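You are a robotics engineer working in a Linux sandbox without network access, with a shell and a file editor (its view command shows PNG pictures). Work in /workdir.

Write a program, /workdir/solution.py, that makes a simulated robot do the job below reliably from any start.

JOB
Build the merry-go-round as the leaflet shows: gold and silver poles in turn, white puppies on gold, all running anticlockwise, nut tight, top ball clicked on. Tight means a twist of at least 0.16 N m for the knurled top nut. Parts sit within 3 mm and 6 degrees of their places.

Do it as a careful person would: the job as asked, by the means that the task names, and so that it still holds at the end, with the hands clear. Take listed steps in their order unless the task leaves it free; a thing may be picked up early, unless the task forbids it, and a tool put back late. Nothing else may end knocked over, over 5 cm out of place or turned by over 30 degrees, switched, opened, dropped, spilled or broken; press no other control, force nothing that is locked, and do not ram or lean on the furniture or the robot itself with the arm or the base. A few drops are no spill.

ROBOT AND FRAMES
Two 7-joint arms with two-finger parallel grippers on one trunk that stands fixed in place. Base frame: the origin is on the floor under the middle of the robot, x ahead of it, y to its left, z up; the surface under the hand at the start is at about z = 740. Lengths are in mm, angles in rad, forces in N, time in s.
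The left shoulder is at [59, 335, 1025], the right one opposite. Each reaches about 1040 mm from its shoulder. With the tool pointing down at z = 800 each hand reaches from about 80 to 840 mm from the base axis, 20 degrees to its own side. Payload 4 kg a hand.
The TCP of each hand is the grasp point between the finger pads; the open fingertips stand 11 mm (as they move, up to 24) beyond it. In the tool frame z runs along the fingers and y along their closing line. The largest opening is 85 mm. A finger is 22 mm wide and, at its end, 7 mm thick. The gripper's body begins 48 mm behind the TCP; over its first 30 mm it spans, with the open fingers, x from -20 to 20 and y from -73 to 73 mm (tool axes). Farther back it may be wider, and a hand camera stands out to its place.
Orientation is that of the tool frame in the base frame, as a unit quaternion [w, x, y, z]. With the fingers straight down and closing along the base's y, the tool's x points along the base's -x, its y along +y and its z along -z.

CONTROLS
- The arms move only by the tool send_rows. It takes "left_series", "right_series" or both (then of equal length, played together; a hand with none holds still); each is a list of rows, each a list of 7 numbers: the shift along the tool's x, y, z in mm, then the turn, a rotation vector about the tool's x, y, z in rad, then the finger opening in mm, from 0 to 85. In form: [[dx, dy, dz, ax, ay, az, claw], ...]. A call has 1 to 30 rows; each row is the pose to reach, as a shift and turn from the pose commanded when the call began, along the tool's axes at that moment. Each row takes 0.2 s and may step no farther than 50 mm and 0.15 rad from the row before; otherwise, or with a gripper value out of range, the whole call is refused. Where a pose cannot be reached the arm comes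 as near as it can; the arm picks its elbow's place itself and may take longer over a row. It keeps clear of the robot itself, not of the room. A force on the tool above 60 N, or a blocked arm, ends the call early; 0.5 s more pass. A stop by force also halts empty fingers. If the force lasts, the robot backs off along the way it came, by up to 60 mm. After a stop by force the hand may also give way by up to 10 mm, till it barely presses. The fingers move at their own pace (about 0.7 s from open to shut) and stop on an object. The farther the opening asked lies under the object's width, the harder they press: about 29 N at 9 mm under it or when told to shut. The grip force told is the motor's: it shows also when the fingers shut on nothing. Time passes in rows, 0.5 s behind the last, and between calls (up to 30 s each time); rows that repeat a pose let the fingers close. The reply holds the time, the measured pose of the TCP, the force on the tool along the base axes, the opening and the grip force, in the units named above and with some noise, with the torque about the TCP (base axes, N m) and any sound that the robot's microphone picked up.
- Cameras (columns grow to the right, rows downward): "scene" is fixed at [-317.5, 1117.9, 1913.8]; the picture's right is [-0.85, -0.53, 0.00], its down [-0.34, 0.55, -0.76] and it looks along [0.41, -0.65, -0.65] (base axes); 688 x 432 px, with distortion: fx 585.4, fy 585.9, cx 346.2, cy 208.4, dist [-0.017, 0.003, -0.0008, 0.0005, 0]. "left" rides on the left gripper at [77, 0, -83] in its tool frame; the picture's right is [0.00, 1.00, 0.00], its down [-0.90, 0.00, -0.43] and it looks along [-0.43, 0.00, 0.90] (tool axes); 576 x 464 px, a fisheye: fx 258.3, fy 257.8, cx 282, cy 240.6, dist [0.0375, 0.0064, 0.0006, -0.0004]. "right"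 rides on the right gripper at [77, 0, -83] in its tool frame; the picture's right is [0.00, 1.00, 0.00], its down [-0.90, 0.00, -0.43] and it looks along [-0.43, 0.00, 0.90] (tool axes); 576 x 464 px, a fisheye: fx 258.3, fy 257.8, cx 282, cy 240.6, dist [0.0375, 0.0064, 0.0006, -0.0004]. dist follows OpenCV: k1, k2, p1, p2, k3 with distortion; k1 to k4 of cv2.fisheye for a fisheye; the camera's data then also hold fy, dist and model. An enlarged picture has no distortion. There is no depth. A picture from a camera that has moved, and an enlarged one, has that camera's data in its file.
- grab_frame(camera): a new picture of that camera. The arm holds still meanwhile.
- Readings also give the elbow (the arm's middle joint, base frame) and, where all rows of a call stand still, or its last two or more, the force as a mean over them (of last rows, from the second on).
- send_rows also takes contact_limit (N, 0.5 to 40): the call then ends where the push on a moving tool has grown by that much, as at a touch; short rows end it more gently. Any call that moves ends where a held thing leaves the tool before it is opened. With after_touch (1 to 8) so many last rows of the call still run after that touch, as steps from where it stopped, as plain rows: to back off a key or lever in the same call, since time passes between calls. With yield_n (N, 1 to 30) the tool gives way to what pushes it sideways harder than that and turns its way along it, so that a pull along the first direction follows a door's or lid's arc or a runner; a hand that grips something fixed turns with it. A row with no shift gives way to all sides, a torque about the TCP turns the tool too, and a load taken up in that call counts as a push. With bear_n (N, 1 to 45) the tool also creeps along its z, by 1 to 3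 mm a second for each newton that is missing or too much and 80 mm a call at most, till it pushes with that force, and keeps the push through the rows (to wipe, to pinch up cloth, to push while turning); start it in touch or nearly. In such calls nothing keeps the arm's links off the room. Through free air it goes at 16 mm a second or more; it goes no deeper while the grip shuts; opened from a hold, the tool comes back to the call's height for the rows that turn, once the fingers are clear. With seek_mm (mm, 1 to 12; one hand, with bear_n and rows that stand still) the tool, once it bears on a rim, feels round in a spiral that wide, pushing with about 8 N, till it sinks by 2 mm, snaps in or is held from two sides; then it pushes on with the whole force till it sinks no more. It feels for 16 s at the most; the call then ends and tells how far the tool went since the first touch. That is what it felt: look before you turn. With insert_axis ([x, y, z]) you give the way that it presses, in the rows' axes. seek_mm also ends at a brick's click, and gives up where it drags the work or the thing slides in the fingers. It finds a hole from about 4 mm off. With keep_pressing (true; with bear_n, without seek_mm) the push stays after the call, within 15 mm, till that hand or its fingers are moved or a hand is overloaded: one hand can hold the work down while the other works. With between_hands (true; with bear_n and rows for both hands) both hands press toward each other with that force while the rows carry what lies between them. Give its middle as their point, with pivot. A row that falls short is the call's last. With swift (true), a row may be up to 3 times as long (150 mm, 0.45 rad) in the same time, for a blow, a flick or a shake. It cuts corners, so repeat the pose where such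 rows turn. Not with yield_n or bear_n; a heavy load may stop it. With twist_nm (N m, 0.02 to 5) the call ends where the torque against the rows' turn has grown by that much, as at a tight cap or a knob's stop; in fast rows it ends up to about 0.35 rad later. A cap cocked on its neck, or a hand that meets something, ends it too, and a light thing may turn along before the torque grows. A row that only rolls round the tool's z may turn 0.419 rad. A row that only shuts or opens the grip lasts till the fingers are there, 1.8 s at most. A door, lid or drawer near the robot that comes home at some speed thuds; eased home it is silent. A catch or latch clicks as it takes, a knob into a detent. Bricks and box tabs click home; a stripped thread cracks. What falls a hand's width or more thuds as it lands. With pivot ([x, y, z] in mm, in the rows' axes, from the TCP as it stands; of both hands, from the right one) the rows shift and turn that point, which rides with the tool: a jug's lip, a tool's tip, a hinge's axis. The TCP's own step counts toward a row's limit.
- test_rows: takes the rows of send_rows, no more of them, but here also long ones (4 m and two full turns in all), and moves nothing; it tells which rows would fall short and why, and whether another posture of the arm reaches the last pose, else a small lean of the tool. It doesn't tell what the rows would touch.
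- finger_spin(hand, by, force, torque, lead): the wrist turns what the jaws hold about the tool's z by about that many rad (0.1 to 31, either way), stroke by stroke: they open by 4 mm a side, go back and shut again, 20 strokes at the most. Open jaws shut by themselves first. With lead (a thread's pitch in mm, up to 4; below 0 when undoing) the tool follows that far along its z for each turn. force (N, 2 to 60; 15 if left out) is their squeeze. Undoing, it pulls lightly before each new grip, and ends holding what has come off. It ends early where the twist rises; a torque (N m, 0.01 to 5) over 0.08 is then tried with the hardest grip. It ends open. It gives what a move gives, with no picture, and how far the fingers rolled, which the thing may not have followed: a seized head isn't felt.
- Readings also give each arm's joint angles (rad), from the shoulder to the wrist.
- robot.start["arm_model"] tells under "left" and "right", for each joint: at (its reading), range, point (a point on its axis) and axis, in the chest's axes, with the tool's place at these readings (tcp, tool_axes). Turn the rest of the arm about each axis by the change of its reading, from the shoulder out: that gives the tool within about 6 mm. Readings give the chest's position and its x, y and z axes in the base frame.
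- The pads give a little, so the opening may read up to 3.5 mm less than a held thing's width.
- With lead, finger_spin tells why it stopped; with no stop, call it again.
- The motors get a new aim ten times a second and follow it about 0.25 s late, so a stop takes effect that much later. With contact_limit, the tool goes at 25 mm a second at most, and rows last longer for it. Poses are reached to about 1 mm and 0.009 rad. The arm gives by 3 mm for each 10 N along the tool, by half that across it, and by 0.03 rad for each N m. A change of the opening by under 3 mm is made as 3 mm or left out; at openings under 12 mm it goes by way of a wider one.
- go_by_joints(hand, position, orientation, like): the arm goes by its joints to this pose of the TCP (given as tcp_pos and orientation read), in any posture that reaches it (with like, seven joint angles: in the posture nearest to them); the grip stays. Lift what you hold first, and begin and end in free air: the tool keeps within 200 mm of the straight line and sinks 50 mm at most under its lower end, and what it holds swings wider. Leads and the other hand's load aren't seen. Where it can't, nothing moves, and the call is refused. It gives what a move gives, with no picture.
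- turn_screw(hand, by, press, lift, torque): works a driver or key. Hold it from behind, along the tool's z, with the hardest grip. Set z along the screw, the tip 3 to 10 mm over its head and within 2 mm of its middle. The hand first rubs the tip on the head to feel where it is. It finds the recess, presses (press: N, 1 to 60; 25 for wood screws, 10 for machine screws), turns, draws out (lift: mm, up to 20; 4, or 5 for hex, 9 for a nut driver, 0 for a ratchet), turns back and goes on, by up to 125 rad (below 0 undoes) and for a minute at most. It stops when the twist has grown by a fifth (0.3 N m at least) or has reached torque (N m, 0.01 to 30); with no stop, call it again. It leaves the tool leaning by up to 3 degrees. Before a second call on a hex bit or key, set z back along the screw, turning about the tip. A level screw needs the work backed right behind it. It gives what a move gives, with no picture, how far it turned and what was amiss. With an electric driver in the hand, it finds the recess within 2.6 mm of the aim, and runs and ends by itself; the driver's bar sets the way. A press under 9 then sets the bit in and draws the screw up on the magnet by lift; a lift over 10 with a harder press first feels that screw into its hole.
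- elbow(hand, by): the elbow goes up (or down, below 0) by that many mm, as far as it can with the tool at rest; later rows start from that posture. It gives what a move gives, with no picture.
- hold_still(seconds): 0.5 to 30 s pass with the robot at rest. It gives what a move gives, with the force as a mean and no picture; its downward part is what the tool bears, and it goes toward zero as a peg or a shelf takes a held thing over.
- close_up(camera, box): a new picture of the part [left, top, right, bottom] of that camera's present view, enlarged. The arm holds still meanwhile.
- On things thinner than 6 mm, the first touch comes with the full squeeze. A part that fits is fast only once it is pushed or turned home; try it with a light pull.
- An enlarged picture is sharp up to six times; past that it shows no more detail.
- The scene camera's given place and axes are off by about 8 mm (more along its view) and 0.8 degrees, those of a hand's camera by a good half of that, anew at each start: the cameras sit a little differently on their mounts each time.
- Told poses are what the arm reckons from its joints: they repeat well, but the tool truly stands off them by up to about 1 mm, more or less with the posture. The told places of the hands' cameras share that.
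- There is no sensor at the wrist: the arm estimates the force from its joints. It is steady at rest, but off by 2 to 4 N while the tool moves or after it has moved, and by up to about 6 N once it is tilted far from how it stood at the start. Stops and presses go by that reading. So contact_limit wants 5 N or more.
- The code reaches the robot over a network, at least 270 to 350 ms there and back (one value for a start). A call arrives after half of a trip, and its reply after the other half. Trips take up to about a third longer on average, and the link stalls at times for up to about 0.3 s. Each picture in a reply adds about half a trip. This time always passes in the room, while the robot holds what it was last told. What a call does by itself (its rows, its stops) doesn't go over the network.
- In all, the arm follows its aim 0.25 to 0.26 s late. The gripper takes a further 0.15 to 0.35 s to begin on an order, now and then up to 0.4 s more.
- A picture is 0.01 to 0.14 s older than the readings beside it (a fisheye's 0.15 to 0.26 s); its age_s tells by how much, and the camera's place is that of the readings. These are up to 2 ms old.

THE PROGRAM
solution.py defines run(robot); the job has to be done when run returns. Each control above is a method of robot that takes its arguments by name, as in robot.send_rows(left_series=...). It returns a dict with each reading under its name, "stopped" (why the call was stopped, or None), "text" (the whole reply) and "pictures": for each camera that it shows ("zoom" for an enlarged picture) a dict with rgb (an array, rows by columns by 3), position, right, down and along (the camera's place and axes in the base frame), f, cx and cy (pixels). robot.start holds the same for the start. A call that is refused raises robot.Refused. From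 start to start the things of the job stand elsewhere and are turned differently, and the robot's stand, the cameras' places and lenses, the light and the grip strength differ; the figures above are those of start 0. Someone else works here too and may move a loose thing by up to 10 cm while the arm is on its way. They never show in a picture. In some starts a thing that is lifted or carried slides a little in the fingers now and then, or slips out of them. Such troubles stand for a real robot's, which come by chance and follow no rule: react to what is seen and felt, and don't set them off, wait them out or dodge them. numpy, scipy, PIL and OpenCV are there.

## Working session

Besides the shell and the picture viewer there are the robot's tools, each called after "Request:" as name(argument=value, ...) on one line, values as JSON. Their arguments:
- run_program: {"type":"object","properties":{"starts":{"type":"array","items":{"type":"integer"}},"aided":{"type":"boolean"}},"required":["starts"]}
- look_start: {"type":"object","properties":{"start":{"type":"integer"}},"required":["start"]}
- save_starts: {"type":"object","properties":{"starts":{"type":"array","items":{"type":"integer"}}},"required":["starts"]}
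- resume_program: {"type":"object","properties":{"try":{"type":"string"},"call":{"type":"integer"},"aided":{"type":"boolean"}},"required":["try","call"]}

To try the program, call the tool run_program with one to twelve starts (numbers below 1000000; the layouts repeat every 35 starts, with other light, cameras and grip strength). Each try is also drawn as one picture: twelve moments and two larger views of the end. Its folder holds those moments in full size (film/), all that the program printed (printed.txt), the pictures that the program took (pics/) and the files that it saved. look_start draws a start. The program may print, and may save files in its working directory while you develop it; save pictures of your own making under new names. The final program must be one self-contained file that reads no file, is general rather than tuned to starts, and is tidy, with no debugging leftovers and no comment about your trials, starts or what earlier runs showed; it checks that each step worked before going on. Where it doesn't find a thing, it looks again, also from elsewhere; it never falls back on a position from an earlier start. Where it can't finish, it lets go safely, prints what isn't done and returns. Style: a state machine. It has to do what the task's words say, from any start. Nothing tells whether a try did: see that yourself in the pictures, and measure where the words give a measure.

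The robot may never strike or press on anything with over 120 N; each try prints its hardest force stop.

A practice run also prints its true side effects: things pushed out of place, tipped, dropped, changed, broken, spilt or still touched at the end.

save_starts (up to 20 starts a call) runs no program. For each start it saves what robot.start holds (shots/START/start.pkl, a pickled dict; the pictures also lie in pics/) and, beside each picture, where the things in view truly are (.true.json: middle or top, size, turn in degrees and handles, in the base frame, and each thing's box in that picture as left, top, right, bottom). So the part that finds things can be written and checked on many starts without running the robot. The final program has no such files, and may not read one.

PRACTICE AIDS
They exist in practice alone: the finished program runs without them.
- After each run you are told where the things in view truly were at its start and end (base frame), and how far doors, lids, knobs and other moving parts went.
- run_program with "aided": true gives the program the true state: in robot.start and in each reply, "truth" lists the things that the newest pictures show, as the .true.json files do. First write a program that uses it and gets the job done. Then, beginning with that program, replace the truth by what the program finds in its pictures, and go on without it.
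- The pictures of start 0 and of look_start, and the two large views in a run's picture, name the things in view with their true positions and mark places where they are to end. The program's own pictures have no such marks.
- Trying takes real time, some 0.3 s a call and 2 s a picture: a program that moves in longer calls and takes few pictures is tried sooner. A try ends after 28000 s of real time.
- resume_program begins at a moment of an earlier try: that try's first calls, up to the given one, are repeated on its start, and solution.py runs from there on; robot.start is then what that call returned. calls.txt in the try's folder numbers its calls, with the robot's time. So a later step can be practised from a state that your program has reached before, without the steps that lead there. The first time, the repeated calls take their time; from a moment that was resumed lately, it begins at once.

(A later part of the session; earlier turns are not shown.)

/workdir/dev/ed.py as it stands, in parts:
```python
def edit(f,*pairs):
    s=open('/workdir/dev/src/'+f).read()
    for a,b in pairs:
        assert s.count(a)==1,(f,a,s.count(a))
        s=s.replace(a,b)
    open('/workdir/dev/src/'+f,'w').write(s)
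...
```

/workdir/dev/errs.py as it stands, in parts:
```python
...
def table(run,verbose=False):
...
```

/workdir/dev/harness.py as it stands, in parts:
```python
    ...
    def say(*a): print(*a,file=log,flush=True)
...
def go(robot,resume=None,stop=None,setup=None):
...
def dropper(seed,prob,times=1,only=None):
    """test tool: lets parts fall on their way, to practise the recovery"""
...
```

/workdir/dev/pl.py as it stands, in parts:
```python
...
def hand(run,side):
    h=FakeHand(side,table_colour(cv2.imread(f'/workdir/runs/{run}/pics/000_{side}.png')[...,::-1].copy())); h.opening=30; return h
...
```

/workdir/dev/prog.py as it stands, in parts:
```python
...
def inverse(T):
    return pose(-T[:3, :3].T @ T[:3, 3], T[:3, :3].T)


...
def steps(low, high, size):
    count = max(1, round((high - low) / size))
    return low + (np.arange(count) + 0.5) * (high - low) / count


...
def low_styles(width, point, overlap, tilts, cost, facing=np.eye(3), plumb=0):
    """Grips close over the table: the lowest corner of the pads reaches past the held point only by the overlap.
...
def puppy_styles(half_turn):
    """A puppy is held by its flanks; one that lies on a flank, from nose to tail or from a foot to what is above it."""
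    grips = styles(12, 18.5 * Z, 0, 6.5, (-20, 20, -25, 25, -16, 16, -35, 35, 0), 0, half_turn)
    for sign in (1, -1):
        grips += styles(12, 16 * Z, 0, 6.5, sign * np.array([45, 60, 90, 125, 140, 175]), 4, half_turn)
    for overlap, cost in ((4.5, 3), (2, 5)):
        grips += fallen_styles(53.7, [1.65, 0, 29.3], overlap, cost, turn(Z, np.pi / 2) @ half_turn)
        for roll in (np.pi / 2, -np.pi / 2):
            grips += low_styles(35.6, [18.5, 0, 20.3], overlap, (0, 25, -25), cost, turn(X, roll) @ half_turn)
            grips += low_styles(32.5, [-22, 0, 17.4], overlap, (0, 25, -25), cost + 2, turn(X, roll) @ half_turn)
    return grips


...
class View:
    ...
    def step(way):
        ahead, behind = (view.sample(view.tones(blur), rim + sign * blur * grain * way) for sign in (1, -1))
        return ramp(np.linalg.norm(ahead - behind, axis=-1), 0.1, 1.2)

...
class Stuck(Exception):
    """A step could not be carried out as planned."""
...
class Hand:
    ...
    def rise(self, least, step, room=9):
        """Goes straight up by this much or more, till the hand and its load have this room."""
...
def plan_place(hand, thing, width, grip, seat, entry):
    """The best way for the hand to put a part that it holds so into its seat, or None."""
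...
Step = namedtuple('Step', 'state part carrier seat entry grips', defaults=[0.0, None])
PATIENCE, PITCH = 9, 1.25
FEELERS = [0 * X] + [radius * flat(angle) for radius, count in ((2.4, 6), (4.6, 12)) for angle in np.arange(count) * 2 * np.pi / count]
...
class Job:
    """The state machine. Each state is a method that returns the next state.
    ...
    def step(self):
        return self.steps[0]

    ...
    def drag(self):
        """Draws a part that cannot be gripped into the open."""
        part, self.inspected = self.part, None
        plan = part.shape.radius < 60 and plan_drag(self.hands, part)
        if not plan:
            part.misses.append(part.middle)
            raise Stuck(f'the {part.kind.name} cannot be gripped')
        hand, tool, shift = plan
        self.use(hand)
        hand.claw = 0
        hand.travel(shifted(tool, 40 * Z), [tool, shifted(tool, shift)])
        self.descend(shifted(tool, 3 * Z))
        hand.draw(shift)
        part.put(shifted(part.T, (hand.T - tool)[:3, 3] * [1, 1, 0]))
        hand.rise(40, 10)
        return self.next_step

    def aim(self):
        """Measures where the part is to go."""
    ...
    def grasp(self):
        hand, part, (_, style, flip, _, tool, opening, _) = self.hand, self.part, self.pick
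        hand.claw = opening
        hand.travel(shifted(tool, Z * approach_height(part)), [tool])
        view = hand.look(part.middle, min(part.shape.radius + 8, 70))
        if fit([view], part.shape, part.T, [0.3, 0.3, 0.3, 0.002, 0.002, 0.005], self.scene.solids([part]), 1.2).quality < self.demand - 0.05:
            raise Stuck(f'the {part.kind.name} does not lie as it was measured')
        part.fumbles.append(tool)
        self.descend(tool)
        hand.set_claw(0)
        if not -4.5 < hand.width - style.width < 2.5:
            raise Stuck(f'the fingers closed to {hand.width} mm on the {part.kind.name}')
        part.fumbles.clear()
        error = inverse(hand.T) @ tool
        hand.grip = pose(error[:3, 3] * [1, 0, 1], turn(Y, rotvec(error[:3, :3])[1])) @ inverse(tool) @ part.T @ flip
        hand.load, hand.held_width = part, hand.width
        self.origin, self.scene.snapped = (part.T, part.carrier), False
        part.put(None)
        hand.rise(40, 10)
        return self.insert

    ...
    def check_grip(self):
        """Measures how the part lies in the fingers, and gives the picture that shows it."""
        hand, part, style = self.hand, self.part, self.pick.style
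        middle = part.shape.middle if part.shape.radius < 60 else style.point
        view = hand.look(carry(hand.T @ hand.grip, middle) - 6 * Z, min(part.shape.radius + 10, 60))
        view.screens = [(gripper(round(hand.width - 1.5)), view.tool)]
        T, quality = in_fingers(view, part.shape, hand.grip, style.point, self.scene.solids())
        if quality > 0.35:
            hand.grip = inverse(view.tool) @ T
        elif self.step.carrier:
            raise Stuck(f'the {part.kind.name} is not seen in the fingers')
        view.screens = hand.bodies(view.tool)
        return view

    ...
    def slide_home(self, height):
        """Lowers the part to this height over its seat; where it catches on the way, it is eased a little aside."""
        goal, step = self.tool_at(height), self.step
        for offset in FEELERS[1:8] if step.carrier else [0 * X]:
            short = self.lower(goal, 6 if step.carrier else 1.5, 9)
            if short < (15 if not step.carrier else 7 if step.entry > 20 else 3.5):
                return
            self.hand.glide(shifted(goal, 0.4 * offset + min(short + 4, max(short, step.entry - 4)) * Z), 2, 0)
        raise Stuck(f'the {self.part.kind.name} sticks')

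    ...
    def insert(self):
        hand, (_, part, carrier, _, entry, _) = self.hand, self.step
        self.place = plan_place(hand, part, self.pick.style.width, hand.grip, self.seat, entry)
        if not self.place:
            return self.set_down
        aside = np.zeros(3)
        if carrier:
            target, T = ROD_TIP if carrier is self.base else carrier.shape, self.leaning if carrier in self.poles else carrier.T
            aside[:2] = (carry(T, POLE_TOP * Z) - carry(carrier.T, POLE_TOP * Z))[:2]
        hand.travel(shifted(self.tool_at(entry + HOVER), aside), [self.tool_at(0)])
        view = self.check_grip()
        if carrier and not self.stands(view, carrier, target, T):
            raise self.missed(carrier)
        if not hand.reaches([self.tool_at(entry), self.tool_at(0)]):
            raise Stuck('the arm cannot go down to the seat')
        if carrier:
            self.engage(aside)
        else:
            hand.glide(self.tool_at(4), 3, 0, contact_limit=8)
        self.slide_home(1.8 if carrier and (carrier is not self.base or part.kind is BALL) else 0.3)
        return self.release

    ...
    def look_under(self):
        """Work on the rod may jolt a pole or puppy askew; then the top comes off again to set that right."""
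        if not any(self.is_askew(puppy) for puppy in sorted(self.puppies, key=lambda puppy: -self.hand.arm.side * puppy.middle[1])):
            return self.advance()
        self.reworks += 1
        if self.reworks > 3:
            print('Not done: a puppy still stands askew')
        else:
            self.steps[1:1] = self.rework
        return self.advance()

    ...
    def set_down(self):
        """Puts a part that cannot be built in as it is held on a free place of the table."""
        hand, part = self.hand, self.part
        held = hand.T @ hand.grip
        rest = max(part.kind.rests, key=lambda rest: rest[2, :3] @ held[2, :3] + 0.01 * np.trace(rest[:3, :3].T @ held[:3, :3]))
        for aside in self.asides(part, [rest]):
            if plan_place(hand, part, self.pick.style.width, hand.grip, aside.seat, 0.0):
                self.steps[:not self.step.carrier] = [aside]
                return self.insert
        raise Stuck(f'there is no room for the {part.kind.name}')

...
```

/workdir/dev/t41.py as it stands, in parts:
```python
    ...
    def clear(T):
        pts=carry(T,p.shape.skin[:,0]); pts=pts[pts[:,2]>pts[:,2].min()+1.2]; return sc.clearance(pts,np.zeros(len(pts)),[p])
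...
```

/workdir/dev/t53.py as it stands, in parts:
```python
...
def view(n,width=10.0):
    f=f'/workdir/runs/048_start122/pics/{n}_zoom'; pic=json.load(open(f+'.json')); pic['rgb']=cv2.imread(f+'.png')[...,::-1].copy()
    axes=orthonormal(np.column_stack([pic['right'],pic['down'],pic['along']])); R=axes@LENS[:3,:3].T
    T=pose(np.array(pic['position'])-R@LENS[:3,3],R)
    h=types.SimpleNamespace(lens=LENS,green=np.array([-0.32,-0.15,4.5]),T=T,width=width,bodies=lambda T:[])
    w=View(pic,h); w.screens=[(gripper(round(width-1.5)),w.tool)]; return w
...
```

```bash
cd /workdir/dev; python3 - <<'E'
from ed import *
edit('20_parts.py',("low_styles(35.6, [18.5, 0, 20.3],","low_styles(38.8, [18.5, 0, 19.6],"))
edit('70_job.py',
('''        """Measures how the part lies in the fingers, and gives the picture that shows it."""''',
 '''        """Measures how the part lies in the fingers; gives the picture that shows it, or None if it is not made out."""'''),
('''        if quality > 0.35:
            hand.grip = inverse(view.tool) @ T
        elif self.step.carrier:
            raise Stuck(f'the {part.kind.name} is not seen in the fingers')
        view.screens''','''        if quality < self.demand - 0.2:
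            return None
        hand.grip = inverse(view.tool) @ T
        view.screens'''),
('''        view = self.check_grip()
''','''        view = self.check_grip()
        if carrier and not view:
            print(f'insert: the {part.kind.name} does not lie in the fingers as it was taken')
            self.setbacks += 1
            return self.set_down
'''),
('''            if short < (15 if not step.carrier else''','''            if short < (15 + step.entry if not step.carrier else'''),
('''        """Puts a part that cannot be built in as it is held on a free place of the table."""''',
 '''        """Puts a part that cannot be built in as it is held on a free place, from high enough in case it hangs low."""'''),
('''            if plan_place(hand, part, self.pick.style.width, hand.grip, aside.seat, 0.0):
                self.steps[:not self.step.carrier] = [aside]''',
 '''            if plan_place(hand, part, self.pick.style.width, hand.grip, aside.seat, HANG):
                self.steps[:not self.step.carrier] = [aside._replace(entry=HANG)]'''),
('''        part.fumbles.clear()
        error''','''        if self.setbacks < 2:
            part.fumbles.clear()
        error'''),
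('''        hand.rise(40, 10)
        return self.insert
''','''        hand.rise(40, 10)
        part.fumbles.clear()
        return self.insert
'''),
("PATIENCE, PITCH = 9, 1.25","PATIENCE, REWORKS, PITCH, HANG = 9, 5, 1.25, 25.0"),
("if self.reworks > 3:","if self.reworks > REWORKS:"),
)
E
python3 build.py; diff solution_v10.py prog.py
cat >> harness.py <<'E'

def doubter(seed,prob,then=None):
    """test tool: pretends that a held part is not made out, to practise setting it down"""
    def setup(P,job):
        dice=np.random.default_rng(seed+1); seen=set(); check0=P.Job.check_grip
        def check_grip(job):
            part=job.part
            if job.step.carrier and id(part) not in seen:
                seen.add(id(part))
                if dice.random()<prob(part): P.say('  !! FORCED DOUBT',part.kind.name); return None
            return check0(job)
        P.Job.check_grip=check_grip
        if then: then(P,job)
    return setup
E
cat > stub_doubt.py <<'E'
import sys; sys.path.insert(0,'/workdir/dev')
import harness
def doubt(part):
    n=part.kind.name
    return 0.25 if 'pole' in n else 0.35 if 'puppy' in n else 0.7
def drop(part):
    return 0.45 if 'puppy' in part.kind.name else 0
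def run(robot):
    seed=int(abs(robot.start['left_tcp_pos'][0])*10)
    def then(P,job):
        harness.dropper(seed,drop)(P,job); P.PATIENCE=9; P.REWORKS=0
    harness.go(robot,setup=harness.doubter(seed,doubt,then))
E
cp stub_doubt.py ../solution.py
```

```text
512c512
<             grips += low_styles(35.6, [18.5, 0, 20.3], overlap, (0, 25, -25), cost, turn(X, roll) @ half_turn)
---
>             grips += low_styles(38.8, [18.5, 0, 19.6], overlap, (0, 25, -25), cost, turn(X, roll) @ half_turn)
1714c1714
< PATIENCE, PITCH = 9, 1.25
---
> PATIENCE, REWORKS, PITCH, HANG = 9, 5, 1.25, 25.0
2097c2097,2098
<         part.fumbles.clear()
---
>         if self.setbacks < 2:
>             part.fumbles.clear()
2103a2105
>         part.fumbles.clear()
2111c2113
<         """Measures how the part lies in the fingers, and gives the picture that shows it."""
---
>         """Measures how the part lies in the fingers; gives the picture that shows it, or None if it is not made out."""
2117,2120c2119,2121
<         if quality > 0.35:
<             hand.grip = inverse(view.tool) @ T
<         elif self.step.carrier:
<             raise Stuck(f'the {part.kind.name} is not seen in the fingers')
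---
>         if quality < self.demand - 0.2:
>             return None
>         hand.grip = inverse(view.tool) @ T
2158c2159
<             if short < (15 if not step.carrier else 7 if step.entry > 20 else 3.5):
---
>             if short < (15 + step.entry if not step.carrier else 7 if step.entry > 20 else 3.5):
2180a2182,2185
>         if carrier and not view:
>             print(f'insert: the {part.kind.name} does not lie in the fingers as it was taken')
>             self.setbacks += 1
>             return self.set_down
2328c2333
<         if self.reworks > 3:
---
>         if self.reworks > REWORKS:
2440c2445
<         """Puts a part that cannot be built in as it is held on a free place of the table."""
---
>         """Puts a part that cannot be built in as it is held on a free place, from high enough in case it hangs low."""
2445,2446c2450,2451
<             if plan_place(hand, part, self.pick.style.width, hand.grip, aside.seat, 0.0):
<                 self.steps[:not self.step.carrier] = [aside]
---
>             if plan_place(hand, part, self.pick.style.width, hand.grip, aside.seat, HANG):
>                 self.steps[:not self.step.carrier] = [aside._replace(entry=HANG)]
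```

Request:
run_program(starts=[23,28,31,33], aided=true)

```text
start 23: the program ran to its end; ended at 4637 s after 1850 calls; force stops 0; side effects: none; picture: runs/049_start23/film.png
truly, at the start (base frame, mm): round red base middle [411.0, 57.0, 847.0], turned -2.0 degrees; white bearing ring middle [319.0, -204.0, 762.0], turned -90.0 degrees; teal turntable middle [508.0, 315.0, 772.0], turned -87.0 degrees; gold pole middle [373.0, -95.0, 806.0], turned -90.0 degrees; white wooden puppy middle [378.0, 385.0, 777.0], turned -87.0 degrees; silver pole middle [373.0, -133.0, 806.0], turned -90.0 degrees; brown wooden puppy middle [382.0, 307.0, 777.0], turned -87.0 degrees; gold pole middle [373.0, -209.0, 806.0], turned -90.0 degrees; white wooden puppy middle [387.0, 229.0, 777.0], turned -87.0 degrees; silver pole middle [373.0, -171.0, 806.0], turned -90.0 degrees; brown wooden puppy middle [326.0, 382.0, 777.0], turned -87.0 degrees; gold pole middle [373.0, -247.0, 806.0], turned -90.0 degrees; white wooden puppy middle [331.0, 304.0, 777.0], turned -87.0 degrees; silver pole middle [373.0, -285.0, 806.0], turned -90.0 degrees; brown wooden puppy middle [335.0, 226.0, 777.0], turned -87.0 degrees; striped drum middle [319.0, -102.0, 780.0], turned -90.0 degrees
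truly, at the end (base frame, mm): round red base middle [506.0, 41.0, 847.0], turned -4.0 degrees; teal turntable middle [506.0, 41.0, 786.0], turned -93.0 degrees; brown wooden puppy middle [451.0, 74.0, 817.0], turned -123.0 degrees; gold pole middle [449.0, 11.0, 827.0], turned -153.0 degrees; white wooden puppy middle [450.0, 11.0, 836.0], turned -63.0 degrees; white wooden puppy middle [560.0, 6.0, 836.0], turned 58.0 degrees; brown wooden puppy middle [504.0, -23.0, 817.0], turned -2.0 degrees; striped drum middle [506.0, 41.0, 822.0], turned 72.0 degrees; striped canopy middle [506.0, 40.0, 892.0], turned 171.0 degrees; teal bead middle [507.0, 40.0, 924.0], turned -168.0 degrees; knurled top nut middle [506.0, 41.0, 939.0], turned -138.0 degrees; red top ball middle [506.0, 41.0, 961.0], turned -94.0 degrees; puppy holder middle [450.0, 312.0, 755.0], turned -87.0 degrees
aim: the base is not where it was
insert: the drum does not lie in the fingers as it was taken
insert: the gold pole does not lie in the fingers as it was taken
insert: the gold pole does not lie in the fingers as it was taken
insert: the white puppy slipped out of the fingers (forced)
grasp: the fingers closed to 7.1 mm on the white puppy
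inspect: the white puppy is not where it was
insert: the white puppy slipped out of the fingers (forced)
insert: the brown puppy slipped out of the fingers (forced)
inspect: the brown puppy is not where it was
inspect: the brown puppy is not where it was
inspect: the brown puppy is not where it was
inspect: the brown puppy is not where it was
inspect: the brown puppy is not where it was
grasp: the brown puppy does not lie as it was measured
grasp: the brown puppy does not lie as it was measured
insert: the brown puppy does not lie in the fingers as it was taken
insert: the brown puppy does not lie in the fingers as it was taken
insert: the canopy does not lie in the fingers as it was taken
insert: the bead does not lie in the fingers as it was taken
insert: the nut does not lie in the fingers as it was taken
a white puppy could not be looked at again: there is no clear view
insert: the top ball does not lie in the fingers as it was taken
set_down: there is no room for the top ball
left 0 t 4636.7 real 6447
true twist|lean: s0:1|0 b0:1|0 g2:0|0 w2:0|0 s4:0|1 b4:0|0 g6:0|1 w6:-0|0 s8:0|0 b8:0|0 g10:0|0 w10:0|0 reworks 0

start 28: the program ran to its end; ended at 4297 s after 1733 calls; force stops 0; side effects: none; picture: runs/049_start28/film.png
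truly, at the start (base frame, mm): round red base middle [591.0, 27.0, 847.0], turned 91.0 degrees; white bearing ring middle [423.0, -256.0, 762.0], turned -86.0 degrees; teal turntable middle [593.0, 260.0, 772.0], turned -90.0 degrees; gold pole middle [469.0, -143.0, 806.0], turned -86.0 degrees; white wooden puppy middle [467.0, 337.0, 777.0], turned -90.0 degrees; silver pole middle [472.0, -181.0, 806.0], turned -86.0 degrees; brown wooden puppy middle [467.0, 259.0, 777.0], turned -90.0 degrees; gold pole middle [477.0, -257.0, 806.0], turned -86.0 degrees; white wooden puppy middle [467.0, 181.0, 777.0], turned -90.0 degrees; silver pole middle [474.0, -219.0, 806.0], turned -86.0 degrees; brown wooden puppy middle [415.0, 337.0, 777.0], turned -90.0 degrees; gold pole middle [480.0, -295.0, 806.0], turned -86.0 degrees; white wooden puppy middle [415.0, 259.0, 777.0], turned -90.0 degrees; silver pole middle [483.0, -332.0, 806.0], turned -86.0 degrees; brown wooden puppy middle [415.0, 181.0, 777.0], turned -90.0 degrees; striped drum middle [416.0, -154.0, 780.0], turned -86.0 degrees
truly, at the end (base frame, mm): round red base middle [591.0, 27.0, 847.0], turned 91.0 degrees; teal turntable middle [591.0, 27.0, 786.0], turned -81.0 degrees; gold pole middle [532.0, 50.0, 827.0], turned -111.0 degrees; silver pole middle [542.0, -13.0, 827.0], turned -51.0 degrees; brown wooden puppy middle [621.0, 39.0, 797.0], turned -45.0 degrees; gold pole middle [601.0, -36.0, 827.0], turned -171.0 degrees; white wooden puppy middle [532.0, 50.0, 836.0], turned -111.0 degrees; silver pole middle [651.0, 5.0, 827.0], turned -111.0 degrees; white wooden puppy middle [602.0, -35.0, 836.0], turned 9.0 degrees; brown wooden puppy middle [542.0, -14.0, 817.0], turned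 -51.0 degrees; striped drum middle [591.0, 27.0, 822.0], turned 72.0 degrees; striped canopy middle [591.0, 27.0, 892.0], turned -18.0 degrees; teal bead middle [592.0, 27.0, 924.0], turned -46.0 degrees; knurled top nut middle [591.0, 27.0, 939.0], turned -115.0 degrees; red top ball middle [591.0, 27.0, 961.0], turned -108.0 degrees
insert: the bearing ring does not lie in the fingers as it was taken
insert: the turntable does not lie in the fingers as it was taken
insert: the drum does not lie in the fingers as it was taken
insert: the gold pole does not lie in the fingers as it was taken
insert: the gold pole does not lie in the fingers as it was taken
insert: the gold pole does not lie in the fingers as it was taken
insert: the white puppy does not lie in the fingers as it was taken
insert: the white puppy slipped out of the fingers (forced)
insert: the brown puppy slipped out of the fingers (forced)
inspect: the brown puppy is not where it was
inspect: the brown puppy is not where it was
insert: the brown puppy does not lie in the fingers as it was taken
insert: the brown puppy slipped out of the fingers (forced)
drag: the brown puppy cannot be gripped
inspect: the brown puppy is not where it was
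inspect: the brown puppy is not where it was
inspect: the brown puppy is not where it was
inspect: the brown puppy is not where it was
drag: the brown puppy cannot be gripped
drag: the brown puppy cannot be gripped
inspect: the brown puppy is not where it was
Not done: brown puppy (choose)
aim: the base is not where it was
insert: the canopy does not lie in the fingers as it was taken
grasp: the fingers closed to 0.0 mm on the canopy
inspect: the canopy is not where it was
insert: the bead does not lie in the fingers as it was taken
insert: the top ball does not lie in the fingers as it was taken
set_down: there is no room for the top ball
left 0 t 4296.6 real 5593
true twist|lean: g0:0|1 w0:0|1 s2:-1|0 g4:0|0 w4:0|1 s6:2|0 b6:10|0 g8:0|1 w8:0|1 s10:0|1 b10:0|1 reworks 0

start 31: the program ran to its end; ended at 4076 s after 1761 calls; force stops 0; side effects: none; picture: runs/049_start31/film.png
truly, at the start (base frame, mm): round red base middle [511.0, 28.0, 847.0], turned -86.0 degrees; white bearing ring middle [419.0, -254.0, 762.0], turned -90.0 degrees; teal turntable middle [593.0, 260.0, 772.0], turned -90.0 degrees; gold pole middle [473.0, -145.0, 806.0], turned -90.0 degrees; white wooden puppy middle [467.0, 337.0, 777.0], turned -90.0 degrees; silver pole middle [473.0, -183.0, 806.0], turned -90.0 degrees; brown wooden puppy middle [467.0, 259.0, 777.0], turned -90.0 degrees; gold pole middle [473.0, -259.0, 806.0], turned -90.0 degrees; white wooden puppy middle [467.0, 181.0, 777.0], turned -90.0 degrees; silver pole middle [473.0, -221.0, 806.0], turned -90.0 degrees; brown wooden puppy middle [415.0, 337.0, 777.0], turned -90.0 degrees; gold pole middle [473.0, -297.0, 806.0], turned -90.0 degrees; white wooden puppy middle [415.0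, 259.0, 777.0], turned -90.0 degrees; silver pole middle [473.0, -335.0, 806.0], turned -90.0 degrees; brown wooden puppy middle [415.0, 181.0, 777.0], turned -90.0 degrees; striped drum middle [416.0, -73.0, 763.0], turned 4.0 degrees
truly, at the end (base frame, mm): round red base middle [511.0, 28.0, 847.0], turned -86.0 degrees; teal turntable middle [511.0, 28.0, 786.0], turned 105.0 degrees; white wooden puppy middle [452.0, 42.0, 836.0], turned -105.0 degrees; silver pole middle [393.0, 550.0, 745.0], turned -49.0 degrees; gold pole middle [452.0, 44.0, 827.0], turned -15.0 degrees; brown wooden puppy middle [420.0, 520.0, 759.0], turned 165.0 degrees; striped canopy middle [511.0, 28.0, 892.0], turned 5.0 degrees; teal bead middle [511.0, 28.0, 924.0], turned -6.0 degrees; knurled top nut middle [511.0, 28.0, 939.0], turned 10.0 degrees; red top ball middle [511.0, 28.0, 961.0], turned -91.0 degrees
insert: the bearing ring does not lie in the fingers as it was taken
insert: the turntable does not lie in the fingers as it was taken
insert: the drum does not lie in the fingers as it was taken
set_down: there is no room for the drum
insert: the drum sticks
insert: the drum sticks
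insert: the drum sticks
insert: the spacer does not lie in the fingers as it was taken
insert: the gold pole does not lie in the fingers as it was taken
insert: the gold pole does not lie in the fingers as it was taken
insert: the silver pole does not lie in the fingers as it was taken
insert: the brown puppy slipped out of the fingers (forced)
insert: the brown puppy does not lie in the fingers as it was taken
insert: the brown puppy slipped out of the fingers (forced)
inspect: the brown puppy is not where it was
insert: the brown puppy does not lie in the fingers as it was taken
set_down: there is no room for the brown puppy
check: the brown puppy is not in its place
inspect: the brown puppy is not where it was
aim: the silver pole does not stand in its socket
aim: the silver pole does not stand in its socket
aim: the silver pole does not stand in its socket
Not done: brown puppy (choose)
insert: the canopy does not lie in the fingers as it was taken
insert: the bead does not lie in the fingers as it was taken
insert: the top ball does not lie in the fingers as it was taken
set_down: there is no room for the top ball
insert: the top ball does not go on
left 0 t 4075.5 real 4971
true twist|lean: s0:0|4 b0:1|4 g2:0|4 w2:0|4 s4:0|7 b4:0|7 g6:0|0 w6:4|0 s8:0|0 b8:0|1 g10:0|0 w10:0|0 reworks 0

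start 33: the program ran to its end; ended at 2911 s after 1278 calls; force stops 0; side effects: none; picture: runs/049_start33/film.png
truly, at the start (base frame, mm): round red base middle [394.0, 5.0, 847.0], turned 7.0 degrees; white bearing ring middle [319.0, -254.0, 762.0], turned -90.0 degrees; teal turntable middle [493.0, 260.0, 772.0], turned -90.0 degrees; gold pole middle [373.0, -145.0, 806.0], turned -90.0 degrees; white wooden puppy middle [367.0, 337.0, 777.0], turned -90.0 degrees; silver pole middle [373.0, -183.0, 806.0], turned -90.0 degrees; brown wooden puppy middle [367.0, 259.0, 777.0], turned -90.0 degrees; gold pole middle [373.0, -259.0, 806.0], turned -90.0 degrees; white wooden puppy middle [367.0, 181.0, 777.0], turned -90.0 degrees; silver pole middle [373.0, -221.0, 806.0], turned -90.0 degrees; brown wooden puppy middle [315.0, 337.0, 777.0], turned -90.0 degrees; gold pole middle [373.0, -297.0, 806.0], turned -90.0 degrees; white wooden puppy middle [315.0, 259.0, 777.0], turned -90.0 degrees; silver pole middle [373.0, -335.0, 806.0], turned -90.0 degrees; brown wooden puppy middle [315.0, 181.0, 777.0], turned -90.0 degrees; striped drum middle [319.0, -152.0, 780.0], turned -90.0 degrees
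truly, at the end (base frame, mm): round red base middle [394.0, 5.0, 847.0], turned 7.0 degrees; teal turntable middle [394.0, 5.0, 786.0], turned -97.0 degrees; gold pole middle [386.0, -59.0, 827.0], turned 173.0 degrees; white wooden puppy middle [342.0, 43.0, 836.0], turned -127.0 degrees; silver pole middle [445.0, -34.0, 827.0], turned -127.0 degrees; brown wooden puppy middle [445.0, -33.0, 817.0], turned 53.0 degrees; silver pole middle [335.0, -20.0, 827.0], turned 113.0 degrees; gold pole middle [343.0, 43.0, 827.0], turned 53.0 degrees; white wooden puppy middle [387.0, -59.0, 836.0], turned -6.0 degrees; brown wooden puppy middle [336.0, -21.0, 817.0], turned -67.0 degrees; striped canopy middle [394.0, 5.0, 892.0], turned -9.0 degrees; teal bead middle [394.0, 5.0, 924.0], turned -51.0 degrees; knurled top nut middle [394.0, 5.0, 939.0], turned 112.0 degrees; red top ball middle [394.0, 5.0, 961.0], turned 140.0 degrees; puppy holder middle [435.0, 260.0, 755.0], turned -90.0 degrees; canopy holder middle [435.0, -240.0, 760.0], turned -90.0 degrees
insert: the bearing ring does not lie in the fingers as it was taken
insert: the turntable does not lie in the fingers as it was taken
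insert: the drum does not lie in the fingers as it was taken
insert: the spacer does not lie in the fingers as it was taken
insert: the brown puppy slipped out of the fingers (forced)
inspect: the brown puppy is not where it was
inspect: the brown puppy is not where it was
insert: the canopy does not lie in the fingers as it was taken
insert: the bead does not lie in the fingers as it was taken
insert: the nut does not lie in the fingers as it was taken
insert: the top ball does not lie in the fingers as it was taken
set_down: there is no room for the top ball
left 0 t 2910.7 real 3258
true twist|lean: g0:-1|0 w0:0|0 s2:0|0 b2:0|0 g4:0|0 w4:-1|1 s6:1|1 b6:0|1 g8:-1|0 w8:-1|1 s10:0|0 b10:0|1 reworks 0
```

```bash
cd /workdir; cp dev/solution_v10.py solution.py; cat dev/sl.py | head -20; grep -n "!!" runs/049_start31/log.txt | cut -c1-140
```

```text
"""short log: one line per step"""
import sys,re
for f in sys.argv[1:]:
    print('=====',f); line=''
    for l in open(f+'/log.txt'):
        l=l.rstrip()
        m=re.match(r'\[(\d+) t=(\d+) real=(\d+)\] (\w+) ?(.*)',l)
        if m:
            if m[4] in('next_step','survey'): print(line); line=f'[{m[1]} {m[2]}s] {m[5]}:'
            elif m[4] in('recover','search','set_down','give_up','screw','click','review','straighten','drag'): line+=f' <{m[4]}@{m[1]}>'
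            continue
        m=re.match(r'\s+(\w+)#(\d+) q=([\d.]+) at \[.*?\] d=\[(.*?)\] rot=\[(.*?)\] lean=(\S*)',l)
        if m:
            d=[float(x) for x in m[4].split()]; n=sum(x*x for x in d)**.5
            line+=f' {m[1][0]}{m[2]}:{m[3][1:] if m[3][0]=="0" else "1"}'+(f'/{n:.1f}' if n>0.9 else ''); continue
        m=re.match(r'\s+pick (\w+) tilt (\S+) yaw (\S+) open (\S+)',l)
        if m: line+=f' ({m[1][0].upper()} t{m[2]} y{m[3]})'; continue
        m=re.match(r'\s+call (\d+) (\w+) stopped=(.*)',l)
        if m:
            t=m[3]; k='touch' if 'changed by as much' in t else 'LOST' if 'left the tool' in t else t[:150]
20:  !! FORCED DOUBT bearing ring
21:  !! insert: the bearing ring does not lie in the fingers as it was taken
56:  !! FORCED DOUBT turntable
57:  !! insert: the turntable does not lie in the fingers as it was taken
93:  !! FORCED DOUBT drum
94:  !! insert: the drum does not lie in the fingers as it was taken
96:  !! set_down: there is no room for the drum
124:  !! insert: the drum sticks
152:  !! insert: the drum sticks
180:  !! insert: the drum sticks
211:  !! FORCED DOUBT spacer
212:  !! insert: the spacer does not lie in the fingers as it was taken
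245:  !! FORCED DOUBT gold pole
246:  !! insert: the gold pole does not lie in the fingers as it was taken
296:  !! FORCED DOUBT gold pole
297:  !! insert: the gold pole does not lie in the fingers as it was taken
366:  !! FORCED DOUBT silver pole
367:  !! insert: the silver pole does not lie in the fingers as it was taken
455:  !! FORCED DROP brown puppy share 0.17 at [471. 224. 924.]
457:  !! insert: the brown puppy slipped out of the fingers (forced)
502:  !! FORCED DOUBT brown puppy
503:  !! insert: the brown puppy does not lie in the fingers as it was taken
539:  !! FORCED DROP brown puppy share 0.08 at [420. 171. 880.]
541:  !! insert: the brown puppy slipped out of the fingers (forced)
550:  !! inspect: the brown puppy is not where it was
573:  !! FORCED DOUBT brown puppy
574:  !! insert: the brown puppy does not lie in the fingers as it was taken
576:  !! set_down: there is no room for the brown puppy
608:  !! check: the brown puppy is not in its place
615:  !! inspect: the brown puppy is not where it was
655:  !! aim: the silver pole does not stand in its socket
663:  !! aim: the silver pole does not stand in its socket
685:  !! aim: the silver pole does not stand in its socket
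688:  !! Not done: brown puppy (choose)
721:  !! FORCED DOUBT canopy
722:  !! insert: the canopy does not lie in the fingers as it was taken
759:  !! FORCED DOUBT bead
760:  !! insert: the bead does not lie in the fingers as it was taken
841:  !! FORCED DOUBT top ball
842:  !! insert: the top ball does not lie in the fingers as it was taken
844:  !! set_down: there is no room for the top ball
856:  !! insert: the top ball does not go on
```

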